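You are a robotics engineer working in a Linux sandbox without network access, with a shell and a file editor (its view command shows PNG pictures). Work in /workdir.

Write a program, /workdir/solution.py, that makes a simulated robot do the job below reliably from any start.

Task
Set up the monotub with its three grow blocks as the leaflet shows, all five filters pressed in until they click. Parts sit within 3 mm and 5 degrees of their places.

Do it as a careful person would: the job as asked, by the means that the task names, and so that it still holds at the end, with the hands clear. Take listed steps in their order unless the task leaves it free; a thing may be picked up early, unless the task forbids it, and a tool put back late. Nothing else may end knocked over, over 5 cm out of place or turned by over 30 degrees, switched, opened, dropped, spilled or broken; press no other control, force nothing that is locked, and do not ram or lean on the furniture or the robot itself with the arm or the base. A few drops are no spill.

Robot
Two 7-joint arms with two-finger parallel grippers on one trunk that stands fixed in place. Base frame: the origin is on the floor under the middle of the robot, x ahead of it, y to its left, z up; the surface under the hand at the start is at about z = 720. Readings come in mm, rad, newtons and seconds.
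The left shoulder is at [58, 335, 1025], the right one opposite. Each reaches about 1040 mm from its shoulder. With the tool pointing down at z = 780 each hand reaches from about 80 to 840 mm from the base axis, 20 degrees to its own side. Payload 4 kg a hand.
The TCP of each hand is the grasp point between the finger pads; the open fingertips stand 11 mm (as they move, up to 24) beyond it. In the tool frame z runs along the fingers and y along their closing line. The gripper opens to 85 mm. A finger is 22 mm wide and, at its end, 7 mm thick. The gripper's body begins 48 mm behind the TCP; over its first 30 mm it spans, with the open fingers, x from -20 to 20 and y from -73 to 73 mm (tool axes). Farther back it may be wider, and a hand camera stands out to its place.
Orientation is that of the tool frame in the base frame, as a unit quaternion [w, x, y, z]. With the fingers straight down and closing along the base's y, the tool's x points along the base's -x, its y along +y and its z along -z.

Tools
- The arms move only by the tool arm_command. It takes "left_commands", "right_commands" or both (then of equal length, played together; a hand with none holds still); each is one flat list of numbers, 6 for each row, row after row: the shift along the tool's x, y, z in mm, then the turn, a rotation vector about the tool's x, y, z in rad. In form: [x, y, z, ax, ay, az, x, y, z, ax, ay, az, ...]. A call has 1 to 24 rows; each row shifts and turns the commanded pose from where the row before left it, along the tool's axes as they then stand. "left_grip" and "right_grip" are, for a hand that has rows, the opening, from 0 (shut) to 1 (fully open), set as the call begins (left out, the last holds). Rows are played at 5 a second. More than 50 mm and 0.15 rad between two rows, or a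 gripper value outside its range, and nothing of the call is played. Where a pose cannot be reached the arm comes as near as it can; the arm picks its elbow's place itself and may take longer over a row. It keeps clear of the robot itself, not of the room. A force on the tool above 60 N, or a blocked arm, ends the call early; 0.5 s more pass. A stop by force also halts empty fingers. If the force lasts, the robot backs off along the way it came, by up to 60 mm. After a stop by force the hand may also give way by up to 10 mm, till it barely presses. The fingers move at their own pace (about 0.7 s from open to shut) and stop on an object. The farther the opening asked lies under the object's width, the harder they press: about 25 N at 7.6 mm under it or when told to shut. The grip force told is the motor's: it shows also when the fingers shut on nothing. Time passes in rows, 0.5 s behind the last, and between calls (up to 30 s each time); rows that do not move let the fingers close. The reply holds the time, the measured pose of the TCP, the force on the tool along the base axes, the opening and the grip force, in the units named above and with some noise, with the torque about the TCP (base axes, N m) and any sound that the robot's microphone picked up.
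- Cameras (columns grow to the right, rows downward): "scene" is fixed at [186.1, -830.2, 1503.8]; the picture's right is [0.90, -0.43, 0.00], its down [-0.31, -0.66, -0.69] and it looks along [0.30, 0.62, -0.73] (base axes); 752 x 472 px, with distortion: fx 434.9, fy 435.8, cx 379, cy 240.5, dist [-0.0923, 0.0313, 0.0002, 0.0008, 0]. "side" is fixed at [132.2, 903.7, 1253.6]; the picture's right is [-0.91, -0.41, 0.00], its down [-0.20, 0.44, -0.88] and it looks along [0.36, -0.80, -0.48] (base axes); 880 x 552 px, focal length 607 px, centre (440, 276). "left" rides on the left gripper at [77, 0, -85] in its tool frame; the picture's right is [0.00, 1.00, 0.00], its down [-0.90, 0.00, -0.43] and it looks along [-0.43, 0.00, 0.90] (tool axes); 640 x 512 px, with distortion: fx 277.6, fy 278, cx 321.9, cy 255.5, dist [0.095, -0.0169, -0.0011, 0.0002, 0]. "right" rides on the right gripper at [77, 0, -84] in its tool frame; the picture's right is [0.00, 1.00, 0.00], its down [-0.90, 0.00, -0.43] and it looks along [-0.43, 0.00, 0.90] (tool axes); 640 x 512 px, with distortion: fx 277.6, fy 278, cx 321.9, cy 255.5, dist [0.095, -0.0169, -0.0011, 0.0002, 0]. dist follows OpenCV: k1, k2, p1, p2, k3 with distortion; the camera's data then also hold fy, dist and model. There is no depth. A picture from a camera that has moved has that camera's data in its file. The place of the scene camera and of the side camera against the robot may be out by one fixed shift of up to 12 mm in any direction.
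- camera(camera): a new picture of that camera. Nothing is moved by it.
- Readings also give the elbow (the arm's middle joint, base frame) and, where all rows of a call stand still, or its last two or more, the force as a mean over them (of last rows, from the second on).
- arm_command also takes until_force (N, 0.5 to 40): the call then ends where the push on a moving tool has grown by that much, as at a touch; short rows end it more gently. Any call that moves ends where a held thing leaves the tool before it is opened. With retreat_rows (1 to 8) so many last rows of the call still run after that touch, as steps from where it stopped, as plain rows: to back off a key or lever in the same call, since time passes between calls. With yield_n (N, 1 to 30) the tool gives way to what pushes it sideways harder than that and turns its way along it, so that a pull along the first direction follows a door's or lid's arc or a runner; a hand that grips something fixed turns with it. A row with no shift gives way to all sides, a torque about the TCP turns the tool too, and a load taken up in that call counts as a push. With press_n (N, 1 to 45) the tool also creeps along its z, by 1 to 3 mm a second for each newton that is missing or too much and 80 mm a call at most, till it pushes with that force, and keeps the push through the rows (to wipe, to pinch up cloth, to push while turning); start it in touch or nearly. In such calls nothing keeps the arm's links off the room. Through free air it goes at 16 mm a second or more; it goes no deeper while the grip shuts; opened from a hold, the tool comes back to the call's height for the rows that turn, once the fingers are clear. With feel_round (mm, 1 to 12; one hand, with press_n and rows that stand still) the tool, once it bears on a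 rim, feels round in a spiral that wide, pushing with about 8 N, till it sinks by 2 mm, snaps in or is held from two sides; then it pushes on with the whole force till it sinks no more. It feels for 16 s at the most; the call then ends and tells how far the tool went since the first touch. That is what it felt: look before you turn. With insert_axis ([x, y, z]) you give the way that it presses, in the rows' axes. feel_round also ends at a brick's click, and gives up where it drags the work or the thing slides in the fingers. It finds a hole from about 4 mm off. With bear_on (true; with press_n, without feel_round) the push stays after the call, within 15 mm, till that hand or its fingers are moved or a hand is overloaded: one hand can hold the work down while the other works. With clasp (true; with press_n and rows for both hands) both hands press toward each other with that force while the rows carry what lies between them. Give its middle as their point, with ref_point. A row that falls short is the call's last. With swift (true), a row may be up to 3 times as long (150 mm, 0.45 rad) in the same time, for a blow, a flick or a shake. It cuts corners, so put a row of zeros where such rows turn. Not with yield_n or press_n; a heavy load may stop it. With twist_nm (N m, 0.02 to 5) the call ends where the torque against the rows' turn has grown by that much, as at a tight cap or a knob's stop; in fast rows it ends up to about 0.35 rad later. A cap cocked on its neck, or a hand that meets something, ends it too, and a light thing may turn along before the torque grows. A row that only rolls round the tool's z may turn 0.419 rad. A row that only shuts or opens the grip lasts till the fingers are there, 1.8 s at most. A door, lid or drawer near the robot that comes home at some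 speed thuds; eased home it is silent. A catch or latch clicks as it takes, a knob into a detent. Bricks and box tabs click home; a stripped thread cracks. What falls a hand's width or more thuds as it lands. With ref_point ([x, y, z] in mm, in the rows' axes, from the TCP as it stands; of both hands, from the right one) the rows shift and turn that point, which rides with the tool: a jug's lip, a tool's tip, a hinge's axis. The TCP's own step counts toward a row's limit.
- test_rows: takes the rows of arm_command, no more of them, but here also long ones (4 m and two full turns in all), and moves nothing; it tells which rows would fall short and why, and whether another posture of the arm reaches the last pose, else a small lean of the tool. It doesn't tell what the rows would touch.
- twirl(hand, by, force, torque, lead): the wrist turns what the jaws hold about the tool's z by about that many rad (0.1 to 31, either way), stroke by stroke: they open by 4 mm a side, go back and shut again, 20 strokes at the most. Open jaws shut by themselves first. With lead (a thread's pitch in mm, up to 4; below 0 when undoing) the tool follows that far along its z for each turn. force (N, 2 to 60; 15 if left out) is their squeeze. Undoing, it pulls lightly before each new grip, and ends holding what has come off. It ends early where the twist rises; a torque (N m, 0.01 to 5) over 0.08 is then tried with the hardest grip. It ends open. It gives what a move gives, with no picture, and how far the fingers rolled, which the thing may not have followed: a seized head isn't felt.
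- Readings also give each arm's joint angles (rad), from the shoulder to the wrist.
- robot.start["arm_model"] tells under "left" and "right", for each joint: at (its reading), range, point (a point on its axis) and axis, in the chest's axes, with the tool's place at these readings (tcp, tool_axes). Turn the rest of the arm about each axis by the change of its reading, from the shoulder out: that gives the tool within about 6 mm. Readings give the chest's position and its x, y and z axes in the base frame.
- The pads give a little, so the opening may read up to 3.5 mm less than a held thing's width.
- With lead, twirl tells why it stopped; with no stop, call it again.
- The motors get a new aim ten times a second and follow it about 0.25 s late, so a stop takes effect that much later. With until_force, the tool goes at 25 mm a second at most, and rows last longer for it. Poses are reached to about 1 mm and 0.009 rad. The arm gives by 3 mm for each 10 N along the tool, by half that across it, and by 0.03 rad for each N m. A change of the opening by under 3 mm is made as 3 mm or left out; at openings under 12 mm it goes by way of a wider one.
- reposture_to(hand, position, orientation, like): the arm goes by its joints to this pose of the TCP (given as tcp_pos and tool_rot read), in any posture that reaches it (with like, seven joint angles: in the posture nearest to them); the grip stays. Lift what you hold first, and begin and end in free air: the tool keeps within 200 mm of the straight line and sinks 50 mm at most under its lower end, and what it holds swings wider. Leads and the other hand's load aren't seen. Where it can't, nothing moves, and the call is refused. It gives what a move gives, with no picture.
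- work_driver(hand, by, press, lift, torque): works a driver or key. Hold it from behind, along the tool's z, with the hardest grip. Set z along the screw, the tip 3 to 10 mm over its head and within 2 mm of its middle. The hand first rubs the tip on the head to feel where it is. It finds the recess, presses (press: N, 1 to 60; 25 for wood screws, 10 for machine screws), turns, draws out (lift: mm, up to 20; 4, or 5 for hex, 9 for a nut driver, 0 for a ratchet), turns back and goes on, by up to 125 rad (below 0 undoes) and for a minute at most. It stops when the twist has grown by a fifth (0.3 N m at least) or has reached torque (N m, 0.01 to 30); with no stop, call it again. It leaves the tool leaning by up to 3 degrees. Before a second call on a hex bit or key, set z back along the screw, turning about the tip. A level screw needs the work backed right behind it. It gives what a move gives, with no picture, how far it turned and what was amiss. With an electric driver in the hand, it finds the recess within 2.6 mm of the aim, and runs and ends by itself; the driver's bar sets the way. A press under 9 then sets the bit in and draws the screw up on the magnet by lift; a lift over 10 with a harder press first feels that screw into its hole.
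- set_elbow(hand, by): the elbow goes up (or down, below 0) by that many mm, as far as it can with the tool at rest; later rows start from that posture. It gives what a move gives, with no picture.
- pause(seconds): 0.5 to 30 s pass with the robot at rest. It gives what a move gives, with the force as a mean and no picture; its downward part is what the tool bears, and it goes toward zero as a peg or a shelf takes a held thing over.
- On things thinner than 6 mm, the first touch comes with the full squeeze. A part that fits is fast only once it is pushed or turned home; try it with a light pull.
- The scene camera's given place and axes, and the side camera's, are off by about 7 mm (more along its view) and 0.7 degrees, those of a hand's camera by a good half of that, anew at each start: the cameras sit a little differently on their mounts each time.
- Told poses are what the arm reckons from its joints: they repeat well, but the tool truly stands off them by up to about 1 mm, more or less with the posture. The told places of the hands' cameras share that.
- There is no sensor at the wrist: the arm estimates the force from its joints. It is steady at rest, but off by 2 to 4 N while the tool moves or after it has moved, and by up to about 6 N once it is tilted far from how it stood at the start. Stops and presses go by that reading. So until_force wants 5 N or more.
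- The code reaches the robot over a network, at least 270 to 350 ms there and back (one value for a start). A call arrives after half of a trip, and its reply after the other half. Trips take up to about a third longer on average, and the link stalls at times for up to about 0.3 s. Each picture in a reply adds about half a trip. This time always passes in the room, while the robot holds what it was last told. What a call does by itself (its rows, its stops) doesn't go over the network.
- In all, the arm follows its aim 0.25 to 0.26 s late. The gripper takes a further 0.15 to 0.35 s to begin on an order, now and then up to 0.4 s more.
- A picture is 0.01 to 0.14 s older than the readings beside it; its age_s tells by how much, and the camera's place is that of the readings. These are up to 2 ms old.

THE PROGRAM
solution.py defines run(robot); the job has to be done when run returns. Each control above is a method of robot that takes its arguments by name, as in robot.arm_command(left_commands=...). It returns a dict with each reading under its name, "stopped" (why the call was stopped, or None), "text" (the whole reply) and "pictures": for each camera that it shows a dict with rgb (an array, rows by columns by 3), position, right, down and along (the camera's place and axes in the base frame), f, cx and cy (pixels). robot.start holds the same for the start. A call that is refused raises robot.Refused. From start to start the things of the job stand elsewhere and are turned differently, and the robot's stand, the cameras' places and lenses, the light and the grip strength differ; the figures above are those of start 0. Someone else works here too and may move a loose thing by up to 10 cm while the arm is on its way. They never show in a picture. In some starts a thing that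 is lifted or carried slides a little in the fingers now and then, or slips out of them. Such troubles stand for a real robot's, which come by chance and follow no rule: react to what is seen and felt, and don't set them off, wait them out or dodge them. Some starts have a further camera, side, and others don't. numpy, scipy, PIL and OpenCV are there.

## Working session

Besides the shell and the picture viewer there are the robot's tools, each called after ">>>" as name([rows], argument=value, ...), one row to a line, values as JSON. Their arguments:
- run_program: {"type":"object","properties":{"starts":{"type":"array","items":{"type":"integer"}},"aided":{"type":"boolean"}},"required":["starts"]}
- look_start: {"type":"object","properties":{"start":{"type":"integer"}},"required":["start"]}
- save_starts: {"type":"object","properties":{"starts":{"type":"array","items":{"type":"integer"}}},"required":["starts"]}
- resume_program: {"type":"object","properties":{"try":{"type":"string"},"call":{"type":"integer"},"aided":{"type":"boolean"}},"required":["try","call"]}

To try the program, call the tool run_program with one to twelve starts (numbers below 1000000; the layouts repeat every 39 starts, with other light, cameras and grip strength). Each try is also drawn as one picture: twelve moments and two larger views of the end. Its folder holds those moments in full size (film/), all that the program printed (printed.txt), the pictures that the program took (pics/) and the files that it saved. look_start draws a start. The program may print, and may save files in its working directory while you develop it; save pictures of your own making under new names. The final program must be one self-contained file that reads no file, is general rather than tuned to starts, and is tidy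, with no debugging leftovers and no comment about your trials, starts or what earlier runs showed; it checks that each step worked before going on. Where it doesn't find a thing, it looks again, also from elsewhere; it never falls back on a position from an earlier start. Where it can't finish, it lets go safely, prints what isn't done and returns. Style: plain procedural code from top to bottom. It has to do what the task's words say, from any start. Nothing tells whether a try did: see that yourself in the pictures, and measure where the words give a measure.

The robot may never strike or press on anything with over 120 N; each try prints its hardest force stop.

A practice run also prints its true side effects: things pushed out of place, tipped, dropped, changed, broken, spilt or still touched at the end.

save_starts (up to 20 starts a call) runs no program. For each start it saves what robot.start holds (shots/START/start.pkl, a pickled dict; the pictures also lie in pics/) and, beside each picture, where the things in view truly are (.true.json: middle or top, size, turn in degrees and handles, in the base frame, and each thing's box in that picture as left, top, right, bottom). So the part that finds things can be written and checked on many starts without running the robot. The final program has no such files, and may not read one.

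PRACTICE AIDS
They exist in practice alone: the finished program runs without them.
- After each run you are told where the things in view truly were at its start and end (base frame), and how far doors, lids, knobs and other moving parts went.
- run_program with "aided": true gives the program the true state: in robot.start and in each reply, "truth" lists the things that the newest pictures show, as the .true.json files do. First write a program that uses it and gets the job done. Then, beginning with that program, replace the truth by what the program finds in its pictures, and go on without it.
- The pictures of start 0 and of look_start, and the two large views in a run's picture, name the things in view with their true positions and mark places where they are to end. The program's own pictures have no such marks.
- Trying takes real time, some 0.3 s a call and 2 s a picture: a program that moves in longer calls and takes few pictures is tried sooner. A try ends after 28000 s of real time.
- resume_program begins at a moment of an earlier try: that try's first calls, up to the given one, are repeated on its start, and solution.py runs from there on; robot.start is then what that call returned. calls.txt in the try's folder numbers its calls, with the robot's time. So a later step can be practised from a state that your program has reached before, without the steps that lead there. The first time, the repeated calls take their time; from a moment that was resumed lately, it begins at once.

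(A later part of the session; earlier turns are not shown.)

```bash
cd /workdir; wc -l src/*; cat src/a_base.py src/b_shapes.py
```

```text
  222 src/a_base.py
  265 src/b_shapes.py
  293 src/c_vision.py
  146 src/d_track.py
  286 src/e_plan.py
  493 src/f_act.py
 1705 total
"""Sets up the monotub with two arms, guided by the two hand cameras.

The parts are found by their colours and measured by fitting models of their edges to the pictures.
For each step of the leaflet a grip is planned, the part is taken, measured in the fingers, brought
to its seat and checked there. After a setback the table is looked over again and the step retried.

Lengths are in mm and angles in degrees. A pose is a 4 x 4 matrix, in the base frame unless said
otherwise. Each part has its own frame in the middle of its underside, with z up as it sits in the
finished kit.
"""
from functools import lru_cache
from itertools import islice, product
from types import SimpleNamespace as Record

import cv2
import numpy as np
from numpy.linalg import inv, norm
from scipy.spatial import ConvexHull
from scipy.spatial.transform import Rotation

TABLE = 720.0
HANDS = ('left', 'right')
OTHER = {'left': 'right', 'right': 'left'}
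SIDE = {'left': 1, 'right': -1}
SHOULDER = {hand: np.array([58.0, 335.0 * SIDE[hand], 1025.0]) for hand in HANDS}
UPPER_ARM, FOREARM, WRIST_TO_TCP = 421.0, 314.0, 309.0
NEAREST, FARTHEST = 256.0, 726.0    # shoulder to wrist
OPEN = 85.0
UP = np.array([0.0, 0.0, 1.0])

BOT = Record()    # the robot and its latest readings
KIT = Record()    # what is known of the things on the table


class Setback(Exception):
    """A step did not go as it should."""


def expect(condition, otherwise):
    if not condition:
        note('SETBACK', otherwise)  #D
        raise Setback(otherwise)


# ---------------------------------------------------------------- poses

def at(x=0.0, y=0.0, z=0.0):
    pose = np.eye(4)
    pose[:3, 3] = x, y, z
    return pose


def turn(vector):
    pose = np.eye(4)
    pose[:3, :3] = cv2.Rodrigues(np.radians(np.array(vector, float)))[0]
    return pose


def rx(angle):
    return turn([angle, 0, 0])


def ry(angle):
    return turn([0, angle, 0])


def rz(angle):
    return turn([0, 0, angle])


def about(point, rotation):
    return at(*point) @ rotation @ at(*-np.array(point))


def shifted(pose, shift):
    return at(*shift) @ pose


def raised(pose, height):
    return at(z=height) @ pose


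def carry(pose, points):
    return np.asarray(points, float) @ pose[:3, :3].T + pose[:3, 3]


def unit(vectors):
    return vectors / np.maximum(norm(vectors, axis=-1, keepdims=True), 1e-9)


def angle_of(cosine):
    return np.degrees(np.arccos(np.clip(cosine, -1, 1)))


def apart(a, b):
    """The distance and the angle between two poses."""
    return norm(a[:3, 3] - b[:3, 3]), angle_of((np.trace(a[:3, :3].T @ b[:3, :3]) - 1) / 2)


def heading(vector):
    return np.degrees(np.arctan2(vector[1], vector[0]))


def tilt_of(pose):
    return angle_of(pose[2, 2])


def halfway(a, b):
    """The mean of two poses that differ by a shift and a turn about their z."""
    change = inv(a) @ b
    return a @ at(*change[:3, 3] / 2) @ rz(heading(change[:3, 0]) / 2)


def pointing(yaw, pitch=0.0, roll=0.0):
    """The tool pointing down. At yaw 0 its camera is on the robot's side; pitch raises the camera."""
    return rz(yaw) @ ry(pitch) @ rx(roll) @ ry(180)


def way_out(tool):
    """The steepest way up that runs along the finger pads."""
    return unit(UP - tool[:3, 1] * tool[2, 1])


# ---------------------------------------------------------------- moving the arms

def wrist_of(pose):
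    return pose[:3, 3] - WRIST_TO_TCP * pose[:3, 2]


def tool_angles(hand, pose, twist=0.0):
    """Yaw, pitch and roll of the tool, the yaw counted through the range of the last joint."""
    level = (pose @ ry(180))[:3, :3]
    middle = heading(wrist_of(pose) - SHOULDER[hand]) + SIDE[hand] * (180 - twist)
    yaw = middle + (heading(level[:, 0]) - middle + 180) % 360 - 180
    return np.array([yaw, -np.degrees(np.arcsin(level[2, 0])), heading(level[2, :0:-1])])


def within_reach(hand, pose):
    """The pose, drawn in level toward the shoulder if the arm is too short for it."""
    line = wrist_of(pose) - SHOULDER[hand]
    excess = norm(line[:2]) - np.sqrt(max((FARTHEST + 4) ** 2 - line[2] ** 2, 1))
    return at(*(-max(excess, 0) * unit(line[:2]))) @ pose


def path_through(hand, poses, step):
    """Poses a step apart that lead from where the hand is through the given ones."""
    path = [BOT.tool[hand]]
    twist = np.degrees(BOT.reply[hand + '_joint angles'][6])
    place, angles = path[0][:3, 3], tool_angles(hand, path[0], twist)
    for pose in poses:
        shift, swing = pose[:3, 3] - place, tool_angles(hand, pose) - angles
        if apart(pose, path[-1])[1] < 10 and abs(swing[0]) > 180:
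            swing[0] -= 360 * np.sign(swing[0])
        count = int(max(norm(shift) / step, np.abs(swing).sum() / 8)) + 1
        path += [within_reach(hand, at(*(place + share * shift)) @ pointing(*(angles + share * swing)))
                 for share in np.arange(1, count + 1) / count]
        place, angles = pose[:3, 3], angles + swing
    return path


def rows_along(path):
    steps = [inv(a) @ b for a, b in zip(path, path[1:])]
    return [[*step[:3, 3], *Rotation.from_matrix(step[:3, :3]).as_rotvec()] for step in steps]


def keep(reply):
    BOT.reply = reply
    BOT.heard += str(reply.get('heard') or '')
    for hand in HANDS:
        w, x, y, z = reply[hand + '_tool_rot']
        BOT.tool[hand] = at(*reply[hand + '_tcp_pos'])
        BOT.tool[hand][:3, :3] = Rotation.from_quat([x, y, z, w]).as_matrix()


def width_of(hand):
    return BOT.reply[hand + '_grip_width']


def force_on(hand):
    return np.array(BOT.reply[hand + '_contact_force'])


def send(rows, rest, opening=None, **options):
    """Sends rows for each hand named, and then some that stand still. Tells whether they ran to their end."""
    count = max(len(some) for some in rows.values()) + rest
    if opening is not None:
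        options.update({hand + '_grip': float(np.clip(opening / OPEN, 0, 1)) for hand in rows})
    for first in range(0, count, 24):
        for hand, some in rows.items():
            some = (some + [[0.0] * 6] * count)[first:min(first + 24, count)]
            options[hand + '_commands'] = [float(value) for row in some for value in row]
        try:
            keep(BOT.robot.arm_command(**options))
        except BOT.robot.Refused as refusal:
            raise Setback(f'a move was refused: {refusal}')
        if BOT.reply['stopped']:
            note('stopped', BOT.reply['stopped'][:90], {h: (show(BOT.tool[h]), force_on(h)) for h in rows})  #D
            return False
    return True


def move(ways, step=40.0, rest=1, **options):
    """Moves each hand named in ways through its poses. Tells whether the move ran to its end."""
    return send({hand: rows_along(path_through(hand, poses, step)) for hand, poses in ways.items()}, rest, **options)


def nudge(shifts):
    """Shifts the aim of each hand named in shifts, also where it bears on something."""
    send({hand: [[*(shift @ BOT.tool[hand][:3, :3]), 0, 0, 0]] for hand, shift in shifts.items()}, 1)


def set_grip(hand, opening):
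    """Opens or shuts a hand where it is. Returns the opening that it comes to."""
    send({hand: []}, 3, opening)
    return width_of(hand)


def viewpoint(place, yaw, pitch):
    """The tool pose that puts the hand's camera at a place."""
    return at(*place) @ pointing(yaw, pitch) @ at(-77, 0, 85)


# ---------------------------------------------------------------- shapes
# An outline is a set of points with their outward normals. An edge is a set of samples, each a
# point, a tangent and the normals of the two faces that meet there; it shows in a picture where
# just one of the two faces the camera. A solid is convex and given by its bounding planes.

TOP, UNDER, OUTER, INNER, NONE = (0, 1), (0, -1), (1, 0), (-1, 0), (0, 0)    # (outward, up)


def spokes(count, phase=0.0):
    angle = (np.arange(count) + phase) * 2 * np.pi / count
    return np.c_[np.cos(angle), np.sin(angle)]


def spread(half, spacing):
    count = max(int(2 * half / spacing), 1)
    return ((np.arange(count) + 0.5) / count * 2 - 1) * half


def circle(count=40):
    return np.zeros((count, 2)), spokes(count)


def sides(normals, distances, halves, spacing):
    pairs = [(normal * distance + normal[::-1] * [-along, along], normal)
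             for normal, distance, half in zip(normals, distances, halves) for along in spread(half, spacing)]
    return np.array(pairs).swapaxes(0, 1)


def rectangle(x, y, corner, spacing):
    return sides(spokes(4), [x, y] * 2, [y - corner, x - corner] * 2, spacing)


def loop(outline, grow, z, face, other=NONE):
    """The edge that runs along an outline, grown outward, at height z."""
    points, normals = outline
    outward = np.c_[normals, np.zeros(len(points))]
    return np.stack([np.c_[points + grow * normals, np.full(len(points), z)], np.cross(UP, outward),
                     outward * face[0] + UP * face[1], outward * other[0] + UP * other[1]], axis=1)


def flanks(radius, low, high, count=40, corner=(0, 0)):
    """The upright edges of a cylinder, a regular prism or a box with round corners."""
    samples = []
    for before, between, after in zip(spokes(count), spokes(count, 0.5), spokes(count, 1)):
        for z in spread((high - low) / 2, 3 + (high - low) / 12) + (high + low) / 2:
            samples.append([[*(np.sign(between) * corner + radius * between), z], UP, [*before, 0], [*after, 0]])
    return np.array(samples, float)


def profile(outline, corners):
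    """The outer edges of a body whose section runs through corners (outward, up), bottom first."""
    way = unit(np.diff(np.array(corners, float), axis=0))
    faces = way[:, ::-1] * [1, -1]
    return [loop(outline, *corners[k], faces[k - 1], faces[k]) for k in range(1, len(way))
            if faces[k - 1] @ way[k] < 0]


def moved_edges(pose, edges):
    edges = edges @ pose[:3, :3].T
    edges[:, 0] += pose[:3, 3]
    return edges


def moved_solids(pose, solids):
    return np.asarray(solids) @ inv(pose)


def prism(corners, low, high):
    """An upright solid on a convex polygon whose corners run anticlockwise."""
    corners = np.array(corners, float)
    normals = unit(np.roll(corners, -1, axis=0) - corners)[:, ::-1] * [1, -1]
    walls = np.c_[normals, np.zeros(len(corners)), -(normals * corners).sum(axis=1)]
    return np.resize(np.r_[walls, [[0, 0, 1, -high], [0, 0, -1, low]]], (14, 4))


def box(x, y, low, high, middle=(0, 0)):
    return prism(np.array([(x, y), (-x, y), (-x, -y), (x, -y)]) + middle, low, high)


def drum(radius, low, high, middle=(0, 0), count=12):
    return prism(spokes(count, 0.5) * radius / np.cos(np.pi / count) + middle, low, high)


def distances(points, solids):
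    """How far each point lies outside the nearest of the solids; below 0 inside one."""
    return (solids[..., :3] @ points.T + solids[..., 3:]).max(axis=1).min(axis=0, initial=1e3)


def screened(points, eye, solids):
    """Which points the solids hide from the eye."""
    at_point = solids[..., :3] @ points.T + solids[..., 3:] + 1.3
    change = (solids[..., :3] @ eye + solids[..., 3] + 1.3)[..., None] - at_point
    share = -at_point / np.where(change == 0, 1e-9, change)
    enters = np.where(change < 0, share, 0).max(axis=1, initial=0)
    leaves = np.where(change >= 0, share, 1).min(axis=1, initial=1)
    return (enters < leaves).any(axis=0)


# ---------------------------------------------------------------- the gripper

def fingertip(opening):
    """How far the fingertips stand beyond the TCP."""
    return 11 + 0.93 * (np.sqrt(57.15 ** 2 - (37.6 - (OPEN - opening) / 2) ** 2) - 43.04)


def gripper_solids(opening):
    """Fingers, links, palm and body in the tool frame; the camera's housing comes last."""
    y, tip, knuckle = opening / 2, fingertip(opening), -84 + 0.28 * (OPEN - opening)
    finger = [(y, tip), (y, tip - 40), (y + 13, tip - 40), (y + 13, tip - 8), (y + 7, tip)]
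    links = [(y, tip - 37), (min(y, 6), -80), (69, -95), (69 + y / 10, knuckle), (y + 32, tip - 45), (y + 14, tip - 37)]
    inner = [(y, tip - 40), (min(y, 6), -80), (22, -90), (y + 13, tip - 47)]
    half = moved_solids(rz(90) @ rx(90), [prism(finger, -11, 11), prism(links, -14, 14), prism(inner, -20, 20)])
    return np.r_[half, moved_solids(rz(180), half),
                 [box(22, 40, -100, -56), drum(44, -WRIST_TO_TCP, -78), box(48, 30, -125, -72, (50, 0))]]


@lru_cache
def gripper_skin(opening):
    """Points all over the surface of the gripper, in the tool frame; they thin out toward the wrist."""
    solids = gripper_solids(opening)
    points = np.mgrid[-48:104:5, -80:81:5, -130:30:5].reshape(3, -1).T.astype(float)
    points = points[np.abs(distances(points, solids) - 1.5) < 3.5]
    for _ in range(3):
        depths = solids[..., :3] @ points.T + solids[..., 3:]
        nearest = depths.max(axis=1).argmin(axis=0)
        depths = depths[nearest, :, np.arange(len(points))]
        points -= solids[nearest, depths.argmax(axis=1), :3] * depths.max(axis=1)[:, None]
    return np.concatenate([points] + [loop(circle(20), 46, z, TOP)[:, 0] for z in range(-340, -130, 12)])


# The bright strips on the sides of the two open finger pads, in the tool frame.
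PAD_STRIPS = np.concatenate([moved_edges(at(11, y, -9) @ ry(90), loop(rectangle(17.24, 2.55, 1, 1.5), 0, 0, TOP))
                             for y in (-46.66, 46.66)])


# ---------------------------------------------------------------- the parts
# Besides its edges and solids a kind of part has patches: the colour, the heights and the plan of
# what a picture shows of it. Its likenesses are the turns that leave it as it is, and its period is
# the least of them about its z. A fit that bears out a greater share of its edges than sure is trusted.

VENTS = [at(0, y, 92) @ rz(yaw) @ at(158, 0, -18.5) for yaw in (0, 180) for y in (-45, 45)]
GAUGE_HOLE, NOZZLE_HOLE, FAN_HOLE = (-88, 42), (-88, -50), (85, 0)


def slab(x, y, middle=(0, 0)):
    return lambda points: (np.abs(points - middle) - (x, y)).max(axis=-1)


def disc(radius, middle=(0, 0)):
    return lambda points: norm(points - middle, axis=-1) - radius


def band(plan, half):
    return lambda points: np.abs(plan(points)) - half


def union(*plans):
    return lambda points: np.min([plan(points) for plan in plans], axis=0)


def kind_of(name, period, edges, solids, patches, sure=0.62, likenesses=None):
    edges = np.concatenate(edges)
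    return Record(name=name, period=period, edges=edges, solids=np.array(solids), patches=patches, sure=sure,
                  likenesses=likenesses or [rz(yaw) for yaw in range(0, 360, period or 15)],
                  radius=norm(edges[:, 0, :2], axis=1).max(), middle=UP * edges[:, 0, 2].max() / 2)


def tub_kind():
    rim = rectangle(145, 100, 12, 8)
    edges = [loop(rim, 0, 129.1, TOP), loop(rim, -2.7, 129, TOP)]
    solids = [box(145, 100, 0, 4)]
    for side in (-1, 1):
        solids += [box(1.5, 100, 0, 130, (143.5 * side, 0)), box(145, 1.5, 0, 130, (0, 98.5 * side))]
    for vent in VENTS:
        axis = vent @ at(-158, 0, 18.5) @ ry(90)
        grommet = [loop(circle(), 18.8, 154, TOP, OUTER), loop(circle(), 18.8, 145.2, UNDER, OUTER),
                   flanks(18.6, 147, 153), loop(circle(), 11.7, 154, TOP, INNER),
                   loop(circle(), 13.1, 142, UNDER, INNER)]
        edges += [moved_edges(axis, edge) for edge in grommet]
        solids.append(moved_solids(axis, drum(19, 145, 154)))
    grommets = union(*[slab(6, 14, (x, y)) for x in (-148, 148) for y in (-45, 45)])
    patches = [('line', [130], band(slab(144, 99), 3.5)), ('dark', [92], grommets), ('grey', [6, 124], slab(145, 100))]
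    return kind_of('tub', 180, edges, solids, patches, 0.48)


def grid_kind():
    edges = profile(rectangle(138.1, 93.1, 3, 7), [(-9, 1.1), (0, 1.1), (0, 5), (-1.2, 7.2), (-9, 7.2)])
    for x in (-82.5, 0, 82.5):
        edges += [moved_edges(at(x), loop(rectangle(34.5, 72.1, 6, 12), grow, 19.1, TOP)) for grow in (0, -2.2)]
    for x in (-41.4, 41.4):
        edges += [moved_edges(at(x), loop(rectangle(3, 25, 2, 5), 0, 38.5, TOP, OUTER))]
    return kind_of('drain grid', 180, edges,
                   [box(137, 92, 0, 8)] + [box(3, 25, 7, 40, (x, 0)) for x in (-41.4, 41.4)],
                   [('dark', [7], slab(137, 92))], 0.53)


def block_kind():
    arc = [(4 * x, 4 * z) for x, z in spokes(20, 0.5)[:5]]
    corners = [(-9, 0)] + [(x, 4 - z) for x, z in arc[::-1]] + [(x, 55.5 + z) for x, z in arc] + [(-9, 59.5)]
    edges = profile(rectangle(23.5, 61, 1, 6), corners) + [flanks(4, 7, 53, 20, (23.5, 61))]
    return kind_of('grow block', 180, edges, [box(27.5, 65, 0, 59.5)], [('cream', [8, 52], slab(27.5, 65))], 0.72)


def lid_kind():
    edges = profile(rectangle(151, 106, 6, 9), [(-9, 0), (0, 0), (0, 14.1), (-9, 14.1)])
    for hole, outer, inner, bore in ((GAUGE_HOLE, 25, 20.9, 20.4), (NOZZLE_HOLE, 16, 11.3, 11)):
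        collar = [loop(circle(), outer, 18.8, TOP), loop(circle(), inner, 18.8, TOP, INNER),
                  loop(circle(), bore, 9.9, UNDER, INNER)]
        edges += [moved_edges(at(*hole), edge) for edge in collar]
    fence = [loop(rectangle(28.6, 28.6, 3, 6), grow, 21.8, TOP, face) for grow, face in ((0, OUTER), (-2, INNER))]
    fence += [loop(circle(), 21.8, 14.1, TOP, INNER), loop(circle(), 21.8, 9.9, UNDER, INNER)]
    edges += [moved_edges(at(*FAN_HOLE), edge) for edge in fence]
    edges.append(loop(rectangle(7.1, 40, 3, 7), 0, 38.5, TOP, OUTER))
    solids = [box(151, 106, 0, 10), box(7, 40, 10, 40)]
    solids += [moved_solids(at(*FAN_HOLE) @ rz(yaw), box(1, 28.6, 10, 22, (27.6, 0))) for yaw in (0, 90, 180, 270)]
    return kind_of('lid', 360, edges, solids, [('blue', [14], slab(151, 106))], 0.55)


def vent_kind():
    head = sides(spokes(8), [18.5] * 8, [6.7] * 8, 3.3)
    edges = profile(head, [(-9, -3.85), (0, -3.85), (0, 14.3), (-9, 14.3)]) + [flanks(20, -3, 13, 8)]
    edges += profile(circle(32), [(0, -15), (9.3, -15), (11.1, -13.2), (11.1, 0)])
    edges += [flanks(11.1, -13, -5), loop(circle(32), 14.5, 14.5, TOP)]
    axis = at(z=18.5) @ ry(90)
    return kind_of('vent filter', 360, [moved_edges(axis, edge) for edge in edges],
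                   moved_solids(axis, [drum(18.5, -3.85, 14.3, count=8), drum(10.8, -14.5, 0)]),
                   [('orange', [13, 24], union(slab(9, 18.5, (5.2, 0)), slab(9, 10, (-6, 0))))],
                   likenesses=[about(axis[:3, 3], rx(roll)) for roll in range(0, 360, 45)])


def nozzle_kind():
    edges = profile(circle(32), [(0, 0), (8.8, 0), (10.3, 1.5), (10.3, 13.4), (14.8, 13.4), (14.8, 28.9), (12.8, 30.9),
                                 (6, 30.9), (6, 44), (0, 44)])
    edges += [flanks(10.3, 3, 12), flanks(14.8, 14, 28), flanks(6, 32, 43), loop(circle(20), 4, 44, TOP)]
    return kind_of('mist nozzle', 0, edges, [drum(10.3, 1, 14), drum(14.8, 13.4, 29), drum(6, 29, 44)],
                   [('green', [15, 27], disc(15))])


def gauge_kind():
    edges = profile(circle(), [(0, 0), (18, 0), (19.5, 1.5), (19.5, 12.3), (25, 12.3), (25, 24), (23, 26), (0, 26)])
    edges += [flanks(19.5, 3, 11), flanks(25, 13, 23), loop(circle(), 19.9, 25.6, TOP)]
    return kind_of('humidity gauge', 0, edges, [drum(19.5, 1, 13), drum(25, 12.3, 25)],
                   [('white', [25], band(disc(22.5), 3)), ('grey', [14, 24], disc(25))])


def fan_kind():
    edges = profile(rectangle(25, 25, 4, 4), [(-9, 0), (0, 0), (0, 24), (-9, 24)])
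    edges += [flanks(3, 2, 22, 20, (22, 22)), loop(circle(), 21.8, 24, TOP), loop(circle(24), 8.5, 15.7, TOP, OUTER)]
    walls = [moved_solids(rz(yaw), box(1.5, 25, 12, 24, (23.5, 0))) for yaw in (0, 90, 180, 270)]
    return kind_of('fan', 90, edges, [box(25, 25, 0, 12)] + walls,
                   [('dark', [4, 22], slab(25, 25)), ('white', [16], disc(8.5))], 0.54)


def cap_kind():
    edges = profile(circle(), [(0, 0), (19.3, 0), (20.3, 1), (20.3, 5), (24.9, 5), (24.9, 17), (24, 18), (0, 18)])
    edges += [flanks(24.9, 6, 16), loop(circle(), 19.9, 18.8, TOP)]
    return kind_of('fan filter', 0, edges, [drum(20.3, 0, 6), drum(24.9, 5, 17.5)],
                   [('yellow', [17], band(disc(22.5), 3)), ('white', [18], disc(20))])


TUB, GRID, BLOCK, LID, VENT = tub_kind(), grid_kind(), block_kind(), lid_kind(), vent_kind()
NOZZLE, GAUGE, FAN, CAP = nozzle_kind(), gauge_kind(), fan_kind(), cap_kind()
PARTS = [TUB, LID, GRID] + [BLOCK] * 3 + [VENT] * 4 + [NOZZLE, GAUGE, FAN, CAP]
```

```bash
cd /workdir; cat src/c_vision.py
```

```text
# ---------------------------------------------------------------- pictures

MOUNT = np.array([[0, -0.9028, -0.43, 76.85], [1, 0, 0, 0], [0, -0.43, 0.9028, -84.8], [0, 0, 0, 1]])
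WOOD = np.array([140.0, 99.0, 80.0])    # the table's colour, which sets the white balance


def arm_solids(hand):
    """The gripper and the forearm of an arm as it stands."""
    tool, elbow = BOT.tool[hand], np.array(BOT.reply[hand + '_elbow'])
    along = unit(wrist_of(tool) - elbow)
    forearm = at(*elbow) @ rz(heading(along)) @ ry(angle_of(along[2]))
    return np.r_[moved_solids(tool, gripper_solids(width_of(hand))),
                 moved_solids(forearm, [drum(55, -50, FOREARM + 50)])]


def view_of(hand, picture):
    """A hand camera's picture with the pose of the tool and what of the robot may be in the way."""
    axes = np.array([picture['right'], picture['down'], picture['along']]).T
    BOT.tool[hand][:3, :3] = Rotation.from_matrix(axes @ MOUNT[:3, :3].T).as_matrix()
    image = cv2.GaussianBlur(picture['rgb'].astype(np.float32), (0, 0), 0.6)
    some = image[::4, ::4].reshape(-1, 3) + 2
    red, green = np.log(some[:, :2] / some[:, 2:]).T
    wood = (red > 0.3) & (red < 0.85) & (green > 0.15 * red) & (green < 0.55 * red) & (some[:, 0] > 70)
    if wood.mean() > 0.04:
        BOT.gain[hand] = WOOD / np.median(some[wood], axis=0)
    lens = np.array([[picture['f'], 0, picture['cx']], [0, picture['fy'], picture['cy']], [0, 0, 1]])
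    own = moved_solids(BOT.tool[hand], gripper_solids(width_of(hand) - 1)[:-1])
    return Record(hand=hand, tool=BOT.tool[hand].copy(), lens=lens, dist=np.array(picture['dist'], float),
                  image=image * np.float32(BOT.gain[hand]), robot=np.r_[own, arm_solids(OTHER[hand])], masks={})


def look(hand):
    return view_of(hand, BOT.robot.camera(camera=hand)['pictures'][hand])


def camera_of(view):
    return view.tool @ BOT.mount[view.hand]


def project(view, points):
    """The pixels of points; far outside the picture for those that are not before the camera."""
    local = carry(inv(camera_of(view)), points)
    x, y = np.moveaxis(np.clip(local[..., :2] / np.maximum(local[..., 2:], 1e-3), -1.3, 1.3), -1, 0)
    k1, k2, p1, p2, k3 = view.dist
    r = x * x + y * y
    gain = 1 + r * (k1 + r * (k2 + r * k3))
    bent = np.stack([x * gain + 2 * p1 * x * y + p2 * (r + 2 * x * x),
                     y * gain + 2 * p2 * x * y + p1 * (r + 2 * y * y)], axis=-1)
    return bent * view.lens.diagonal()[:2] + view.lens[:2, 2]


def sample(image, pixels, method=cv2.INTER_LINEAR):
    return cv2.remap(image, pixels.astype(np.float32), None, method)


def masks_of(view):
    """Where the picture has each of the kit's colours, thin lines, and a view clear of the robot."""
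    if not view.masks:
        r, g, b = np.moveaxis(view.image + 2, -1, 0)
        red, green = np.log(r / b), np.log(g / b)
        grey = (np.abs(red - 0.05) < 0.3) & (np.abs(green) < 0.25)
        bright = np.log(g)
        slope = np.hypot(cv2.Sobel(bright, -1, 1, 0), cv2.Sobel(bright, -1, 0, 1))
        masks = {'blue': red < -0.35, 'green': g > 1.2 * np.maximum(r, b), 'grey': grey,
                 'orange': (red > 0.88) & (green < 0.6 * red) & (r > 60),
                 'yellow': (green > 0.4) & (green > 0.7 * red) & (r > g),
                 'dark': (g < 85) & (np.abs(red) < 0.28), 'white': grey & (g > 150),
                 'cream': (green > 0.58 * red - 0.05) & (red > -0.08) & (g > 125 - 200 * np.clip(red, 0, 0.3)),
                 'line': np.clip(slope / 0.5, 0, 1)}
        view.masks = {name: mask.astype(np.float32) for name, mask in masks.items()}
        height, width = g.shape
        pixels = np.mgrid[3.5:height:8, 3.5:width:8][::-1].reshape(2, -1).T
        rays = cv2.undistortPoints(pixels[:, None].copy(), view.lens, view.dist)[:, 0]
        camera = camera_of(view)
        hidden = screened(carry(camera, np.c_[rays, np.ones(len(rays))] * 700), camera[:3, 3], view.robot)
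        clear = cv2.erode(np.float32(~hidden).reshape(-1, (width + 4) // 8), np.ones((3, 3)))
        view.masks['clear'] = cv2.resize(clear, (width, height))
    return view.masks


# ---------------------------------------------------------------- fitting edges

def edge_offsets(view, pixels, across, reach):
    """For each pixel how far across its edge the picture's own edge lies, and how strong that is."""
    steps = np.arange(-reach - 1, reach + 1.01, 0.5)
    lines = pixels[:, None] + steps[:, None] * across[:, None]
    along = across[:, None, ::-1] * [1, -1]
    colours = sum(sample(view.image, lines + k * along, cv2.INTER_CUBIC) for k in (-1, 0, 1)) / 3
    slope = norm(colours[:, 2:] - colours[:, :-2], axis=2)
    before, here, after = slope[:, :-2], slope[:, 1:-1], slope[:, 2:]
    peaks = (here > before) * (here >= after) * np.sqrt(here) * np.exp(-(steps[2:-2] / reach) ** 2)
    best = np.arange(len(peaks)), peaks.argmax(axis=1)
    bend = np.minimum(before[best] - 2 * here[best] + after[best], -1e-6)
    found = peaks[best] > 0
    return (steps[2:-2][best[1]] + (before[best] - after[best]) / bend / 4) * found, here[best] * found


def showing(view, edges, solids):
    """Which samples of the edges the view shows."""
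    eye = camera_of(view)[:3, 3]
    sight = eye - edges[:, 0]
    pixels = project(view, edges[:, 0])
    shown = ((edges[:, 2] * sight).sum(axis=1) > 0) != ((edges[:, 3] * sight).sum(axis=1) > 0)
    shown &= ((pixels > 5) & (pixels < np.array(view.image.shape[1::-1]) - 6)).all(axis=1)
    shown[shown] = ~screened(edges[shown, 0], eye, solids)
    return shown


def compare(view, edges, reach):
    """Sets edges against the picture: offsets (pixels), their weights, and how they change per mm."""
    points, tangents = edges[:, 0], edges[:, 1]
    pixels = project(view, points)
    across = unit(project(view, points + 0.1 * tangents) - pixels)[:, ::-1] * [1, -1]
    aside = unit(np.cross(tangents, camera_of(view)[:3, 3] - points))
    slopes = aside * ((project(view, points + 0.1 * aside) - pixels) * across).sum(axis=1, keepdims=True) * 10
    offsets, strengths = edge_offsets(view, pixels, across, reach)
    return offsets, np.clip(strengths / 12, 0, 1) ** 2 / (1 + (offsets / (0.3 * reach)) ** 2), slopes


def levers(points, slopes, pose):
    """How the offsets change with a shift and a turn of the pose along its own axes."""
    turns = np.radians(np.cross(points - pose[:3, 3], slopes))
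    return np.c_[slopes @ pose[:3, :3], turns @ pose[:3, :3]]


def nudged(pose, change):
    return pose @ at(*change[:3]) @ turn(change[3:])


def leeway(frame, pose, play):
    """The stiffness that holds a pose whose play is given along and about the axes of a frame."""
    axes = np.kron(np.eye(2), frame[:3, :3].T @ pose[:3, :3])
    return axes.T @ np.diag(1 / np.square(play)) @ axes


def seen_edges(view, kind, pose, others):
    """The edges of a part at a pose that a view shows, with the solids of other things about."""
    edges = moved_edges(pose, kind.edges)
    own = moved_solids(pose, kind.solids[5:] if kind is TUB else kind.solids)
    return edges[showing(view, edges, np.r_[view.robot, own, others])]


def fit(kind, pose, views, others, stiffness, reaches=(7, 5, 4, 3, 2.5, 2, 2, 1.5)):
    """Moves a pose till the part's edges lie on those of the pictures.

    Returns the pose, the share of its visible edges that the pictures bear out, and their number.
    """
    middle = at(*kind.middle)
    frame, change = pose @ middle, np.zeros(6)
    for turn_no, reach in enumerate(reaches):
        if turn_no % 3 == 0:
            pose = nudged(frame, change) @ inv(middle)
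            shown = [(view, moved_edges(inv(pose @ middle), seen_edges(view, kind, pose, others))) for view in views]
        here, normal, pull, borne = nudged(frame, change), stiffness.copy(), -stiffness @ change, [[]]
        for view, edges in shown:
            if len(edges):
                edges = moved_edges(here, edges)
                offsets, weights, slopes = compare(view, edges, reach)
                lever = levers(edges[:, 0], slopes, here)
                normal += lever.T @ (lever * weights[:, None])
                pull += lever.T @ (weights * offsets)
                borne.append(weights * (1 + (offsets / (0.3 * reach)) ** 2) * (np.abs(offsets) < 0.9))
        change += np.linalg.solve(normal, pull)
    borne = np.concatenate(borne)
    return Record(pose=nudged(frame, change) @ inv(middle), share=borne.sum() / (len(borne) + 4), count=len(borne))


# ---------------------------------------------------------------- searching by colour

def candidates(kind, views, middle, half, level, count):
    """The poses, upright on a level and near a place, where the views best show a part's colours."""
    cell = 4.0 if kind.radius > 100 else 2.0
    size = int(kind.radius / cell) + 6
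    xs, ys = (np.arange(-h - size * cell, h + size * cell, cell) + m for m, h in zip(middle, half))
    plan = np.stack(np.meshgrid(xs, ys, indexing='ij'), axis=-1)
    maps = []
    for colour, heights, _ in kind.patches:
        total = seen = 0
        for view in views:
            masks = masks_of(view)
            pixels = [project(view, np.dstack([plan, np.full(plan.shape[:2], level + z)])) for z in heights]
            clear = np.min([sample(masks['clear'], some) for some in pixels], axis=0)
            total = total + clear * (2 * np.min([sample(masks[colour], some) for some in pixels], axis=0) - 1)
            seen = seen + clear
        maps.append(total / np.maximum(seen + 0.3, 1))
    stencil = np.mgrid[-size:size + 1, -size:size + 1].transpose(1, 2, 0) * cell
    yaws = np.arange(0, max(kind.period, 1), 4 if kind.radius > 100 else 6 if kind.radius > 50 else 15)
    scores = np.zeros((len(yaws), len(xs) - 2 * size, len(ys) - 2 * size), np.float32)
    for score, yaw in zip(scores, yaws):
        for evidence, (_, _, shape) in zip(maps, kind.patches):
            depth = shape(stencil @ rz(yaw)[:2, :2])
            inside, around = depth < -0.5, (depth > 1) & (depth < 4 * cell)
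            inside = inside * np.where(depth > -4 * cell, 1, 0.2)
            weights = np.float32(inside / inside.sum() - around / around.sum())
            score += cv2.filter2D(evidence, -1, weights)[size:-size, size:-size] / (2 * len(maps))
    plan, found = plan[size:-size, size:-size], []
    while len(found) < count and scores.max() > 0.08:
        k, i, j = np.unravel_index(scores.argmax(), scores.shape)
        found.append((at(*plan[i, j], level) @ rz(yaws[k]), scores[k, i, j]))
        scores[:, norm(plan - plan[i, j], axis=-1) < 20 + kind.radius / 5] = 0
    return found


def filling(clouds, view, mask):
    """How well each cloud of points fills a mask: its points lie within, and what is round it does not."""
    pixels, ways = project(view, clouds), spokes(12)
    rim = np.take_along_axis(pixels, (pixels @ ways.T).argmax(axis=1)[..., None], axis=1)
    within = sample(mask, pixels).mean(axis=1) + sample(mask, rim - 3 * ways).mean(axis=1)
    return within / 2 - sample(mask, rim + 4 * ways).mean(axis=1) / 2


def tumbles(kind, views, place):
    """For each side that a part may have fallen on, level or aslant, the pose near a place in which
    it best fills its colours in the views, with a score. A swarm of poses closes in on its best."""
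    random, count, masks = np.random.default_rng(0), 300, []
    points = random.choice(kind.edges[:, 0], 100) - kind.middle
    for view in views:
        mask = np.max([masks_of(view)[colour] for colour, _, _ in kind.patches], axis=0)
        mask = cv2.morphologyEx(mask, cv2.MORPH_CLOSE, np.ones((7, 7)))
        masks.append(cv2.GaussianBlur(np.where(view.masks['clear'] > 0.5, mask, 0.5), (0, 0), 2))
    for slant, side in product((0, 0.25), (ry(0), ry(90), ry(180), ry(270), rx(90), rx(270))):
        turns = Rotation.from_matrix([(rz(yaw) @ side)[:3, :3] for yaw in random.uniform(0, 360, count)])
        places = np.tile(place, (count, 1))
        for scale in np.geomspace(1, 0.05, 12):
            turns = Rotation.from_rotvec(random.normal(size=(count, 3)) * (slant, slant, 0.4) * scale) * turns
            places = places + random.normal(size=(count, 3)) * (8 + kind.radius / 5) * scale
            clouds = points @ turns.as_matrix().swapaxes(1, 2) + places[:, None]
            lift = np.maximum(TABLE - clouds[..., 2].min(axis=1), 0)[:, None] * UP
            scores = np.mean([filling(clouds + lift[:, None], *pair) for pair in zip(views, masks)], axis=0)
            best = np.resize(np.argsort(-scores)[:30], count)
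            turns, places = turns[best], (places + lift)[best]
        yield at(*places[0]) @ turn(turns[0].as_rotvec(degrees=True)) @ at(*-kind.middle), scores.max()


def speckles(pose, views, others):
    """The pattern on the top of a block in the view that faces it best, or None if none shows it."""
    face = carry(pose, np.mgrid[-20:21:2, -58:59:2, 59.5:60].reshape(3, -1).T)
    best, pattern = 0.25, None
    for view in views:
        eye, pixels = camera_of(view)[:3, 3], project(view, face[None])
        shown = sample(masks_of(view)['clear'], pixels)[0] * ~screened(face, eye, others)
        facing = unit(eye - face.mean(axis=0)) @ pose[:3, 2] * shown.mean() ** 3
        if facing > best:
            light = np.log(sample(view.image, pixels).sum(axis=2) + 10).reshape(21, -1)
            spots = cv2.GaussianBlur(light, (0, 0), 1) - cv2.GaussianBlur(light, (0, 0), 5)
            best, pattern = facing, unit(spots.ravel())
    return pattern


# ---------------------------------------------------------------- calibrating the hand cameras

def find_pads(view):
    """Shifts a camera on its mount till the strips of the open fingers are where it shows them."""
    points = PAD_STRIPS[:, 0]
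    inward = np.cross([1, 0, 0], PAD_STRIPS[:, 1]) * 1.3
    shifts = np.mgrid[-15:16:1.5, -15:16:1.5, -15:16:1.5].reshape(3, -1).T
    light = np.log(view.image[..., 1] + 10)
    inside, outside = (sample(light, project(view, carry(view.tool, points + side * inward - shifts[:, None])))
                       for side in (1, -1))
    BOT.mount[view.hand] = at(*shifts[np.clip(inside - outside, -0.2, 0.4).sum(axis=1).argmax()]) @ MOUNT


def calibrate(views, things, reaches):
    """Fits both camera mounts, and the things on the table, to the views and the fingers in them."""
    size, level = 12 + 6 * len(things), np.array([0, 1, 5])
    for reach in reaches:
        normal, pull = np.diag(np.resize([0.05] * 3 + [3.0] * 3, size)), np.zeros(size)
        for view in views:
            mount = 6 * HANDS.index(view.hand) + np.arange(6)
            sets = [(moved_edges(view.tool, PAD_STRIPS), None)]
            sets += [(seen_edges(view, thing.kind, thing.pose, solids_of(things, thing)), k)
                     for k, thing in enumerate(things)]
            for edges, k in sets:
                if len(edges):
                    offsets, weights, slopes = compare(view, edges, reach)
                    lever = np.zeros((len(edges), size))
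                    lever[:, mount] = -levers(edges[:, 0], slopes, camera_of(view))
                    if k is not None:
                        lever[:, 12 + 6 * k + level] = levers(edges[:, 0], slopes, things[k].pose)[:, level]
                    normal += lever.T @ (lever * weights[:, None])
                    pull += lever.T @ (weights * offsets)
        changes = np.linalg.solve(normal, pull).reshape(-1, 6)
        for hand, change in zip(HANDS, changes):
            BOT.mount[hand] = nudged(BOT.mount[hand], change)
        for thing, change in zip(things, changes[2:]):
            thing.pose = nudged(thing.pose, change)


def solids_of(things, *but):
    return np.concatenate([np.zeros((0, 14, 4))] + [moved_solids(thing.pose, thing.kind.solids) for thing in things
                                                    if not any(thing is other for other in but)])
```

```bash
cd /workdir; cat src/d_track.py
```

```text
# ---------------------------------------------------------------- keeping track of the things
# A thing has a kind and a pose. It counts as placed once it belongs to the tub and moves with it.
# The play of a fit is given along and about three axes: those of the base, or of the tool for GRIPPED.

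WHOLE_TABLE = (620, -40), (400, 820)    # its middle, and how far it reaches from there
RESTING = [10, 10, 0.01, 0.005, 0.005, 10]
FLOATING = [10, 10, 3, 0.005, 0.005, 10]
PERCHED = [5, 5, 2, 2, 2, 5]
FALLEN = [5, 5, 5, 5, 5, 5]
GRIPPED = [5, 0.5, 5, 1.5, 8, 1.5]


def known(thing):
    return thing.pose[2, 3] > 0


def lose(thing):
    """Puts a thing far under the place where it was last known to be."""
    thing.pose = at(*thing.pose[:2, 3], -2000)


def company(thing):
    """The things that move as one with a thing."""
    return [other for other in KIT.things if other.placed] if thing.placed else [thing]


def fit_thing(thing, pose, views, play=RESTING):
    others = np.r_[solids_of(KIT.things, *company(thing)),
                   moved_solids(pose @ inv(thing.pose), solids_of(company(thing), thing))]
    return fit(thing.kind, pose, views, others, leeway(at(), pose, play))


def search(thing, views, middle, half):
    """The best fit of a thing that stands upright in an area, away from the others of its kind, or None."""
    level = thing.pose[2, 3] if thing.placed and thing is not KIT.tub else TABLE
    twins = [carry(other.pose, other.kind.middle) for other in KIT.things
             if other.kind is thing.kind and other is not thing]
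    best = None
    for pose, score in candidates(thing.kind, views, middle, half, level, 3 + len(twins)):
        if score < 0.2 or any(norm(carry(pose, thing.kind.middle) - twin) < 30 for twin in twins):
            continue
        step = {VENT.name: 30, LID.name: 180}.get(thing.kind.name, 360)
        for yaw in range(0, 360, step):
            result = fit_thing(thing, pose @ rz(yaw), views)
            result.merit = result.share + score
            if result.merit > (best.merit if best else 0.8) and result.share > 0.35:
                best = result
    note('search', thing.kind.name, best and (show(best.pose), round(best.share, 2), round(best.merit, 2), best.count))  #D
    return best


def likest(kind, pose, other):
    """Of the poses in which a part looks as it does at a pose, the most upright and nearest to another."""
    return min((pose @ like for like in kind.likenesses), key=lambda new: 100 * tilt_of(new) + apart(new, other)[1])


def settle(thing, pose):
    """Gives a thing a new pose, and takes its company along."""
    change = likest(thing.kind, pose, thing.pose) @ inv(thing.pose)
    for other in company(thing):
        other.pose = change @ other.pose


def trim(thing, view):
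    """Corrects the height of a camera on its mount by a big thing under it, whose own height is known."""
    result = fit_thing(thing, thing.pose, [view], FLOATING)
    if result.share > 0.72 and result.count > 150 and view.tool[2, 3] < 1000 and camera_of(view)[2, 2] < -0.72:
        error = np.clip((result.pose - thing.pose)[2, 3], -1.6, 1.6)
        note('trim', view.hand, round(error, 2), round(result.share, 2), result.count)  #D
        BOT.mount[view.hand] = inv(view.tool) @ raised(camera_of(view), -error / 2)


def locate(thing, views):
    """Finds a thing again at or near its place. Returns the share of its edges that bear it out, 0 if too few."""
    result = fit_thing(thing, thing.pose, views)
    if result.share < 0.8:
        starts = [shifted(thing.pose, (*3.5 * side, 0)) for side in spokes(8)]
        result = max([result] + [fit_thing(thing, start, views) for start in starts], key=lambda some: some.share)
    note('locate', thing.kind.name, show(inv(thing.pose) @ result.pose), round(result.share, 2), result.count)  #D
    if result.share < thing.kind.sure + 0.05 and tilt_of(thing.pose) < 5:
        other = search(thing, views, thing.pose[:2, 3], (130, 130))
        if other and other.share > result.share:
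            result = other
    if result.share < 0.4:
        return 0
    settle(thing, result.pose)
    if thing is KIT.top and len(views) == 1:
        trim(thing, views[0])
        settle(thing, fit_thing(thing, thing.pose, views).pose)
    return result.share


def find_in_hand(thing, view):
    """Finds how a held thing sits in the fingers, where it may have slid or swung. Tells whether it did."""
    def attempt(pose, *reaches):
        return fit(thing.kind, pose, [view], solids_of([]), leeway(view.tool, pose, GRIPPED), *reaches)
    result = attempt(view.tool @ inv(thing.grip))
    if result.share < thing.kind.sure + 0.03:
        slides = [at(x, 0, z) @ about((0, 0, 10), ry(angle))
                  for x, z, angle in product((-6, 0, 6), (0, 6, 12), range(-40, 41, 8))]
        rough = [attempt(view.tool @ slide @ inv(thing.grip), (5, 3, 2)) for slide in slides]
        rough.sort(key=lambda some: -some.share)
        result = max([result] + [attempt(some.pose) for some in rough[:5]], key=lambda some: some.share)
    note('in hand', thing.kind.name, show(inv(view.tool) @ result.pose @ thing.grip), round(result.share, 2), result.count)  #D
    if result.share < thing.kind.sure - 0.15:
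        return False
    thing.pose, thing.grip = result.pose, inv(result.pose) @ view.tool
    return True


def sightings(thing, views):
    """The likeliest places for the middle of a lost thing, which may lie at any height."""
    others, found, places = solids_of(KIT.things, thing), [], []
    for level in range(0, 140, 33):
        for pose, score in candidates(thing.kind, views, *WHOLE_TABLE, TABLE + level, 15):
            score -= norm((pose - thing.pose)[:2, 3]) / 1200 + level / 2000
            found.append((score, carry(pose, thing.kind.middle)))
    for _, place in sorted(found, key=lambda some: -some[0]):
        if distances(place[None], others)[0] > 0 and all(norm((place - other)[:2]) > 45 for other in places):
            places.append(place)
    note('sightings', [(round(float(a), 2), b.round()) for a, b in sorted(found, key=lambda some: -some[0])[:6]], np.round(places[:3]).tolist())  #D
    return places[:3]


def fit_fallen(thing, views, place):
    """The best fit, in any attitude, of a thing near a place. A block's top is told by its speckles."""
    others, fits = solids_of(KIT.things, thing), []
    for pose, score in tumbles(thing.kind, views, place):
        result = fit_thing(thing, pose, views, FALLEN)
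        result.merit = result.share + score / 2
        if distances(carry(result.pose, thing.kind.middle[None]), others)[0] > 0:
            fits.append(result)
        note('tumble', show(result.pose), round(result.share, 2), round(float(score), 2))  #D
    best = max(fits, key=lambda result: result.merit, default=None)
    if best and thing.kind is BLOCK:
        fits = [fit_thing(thing, best.pose @ about(BLOCK.middle, ry(roll) @ rz(yaw)), views, FALLEN)
                for roll, yaw in product(range(0, 360, 90), (0, 180))]
        for result in fits:
            pattern = speckles(result.pose, views, others)
            match = 0.35 if pattern is None else max([0] + [pattern @ other for other in KIT.speckles])
            result.merit = result.share + match / 2
            note('speckles', show(result.pose), round(result.share, 2), pattern is not None and (np.array(KIT.speckles) @ pattern).round(2))  #D
        best = max(fits, key=lambda result: result.merit - tilt_of(result.pose) / 1e4)
    return best
```

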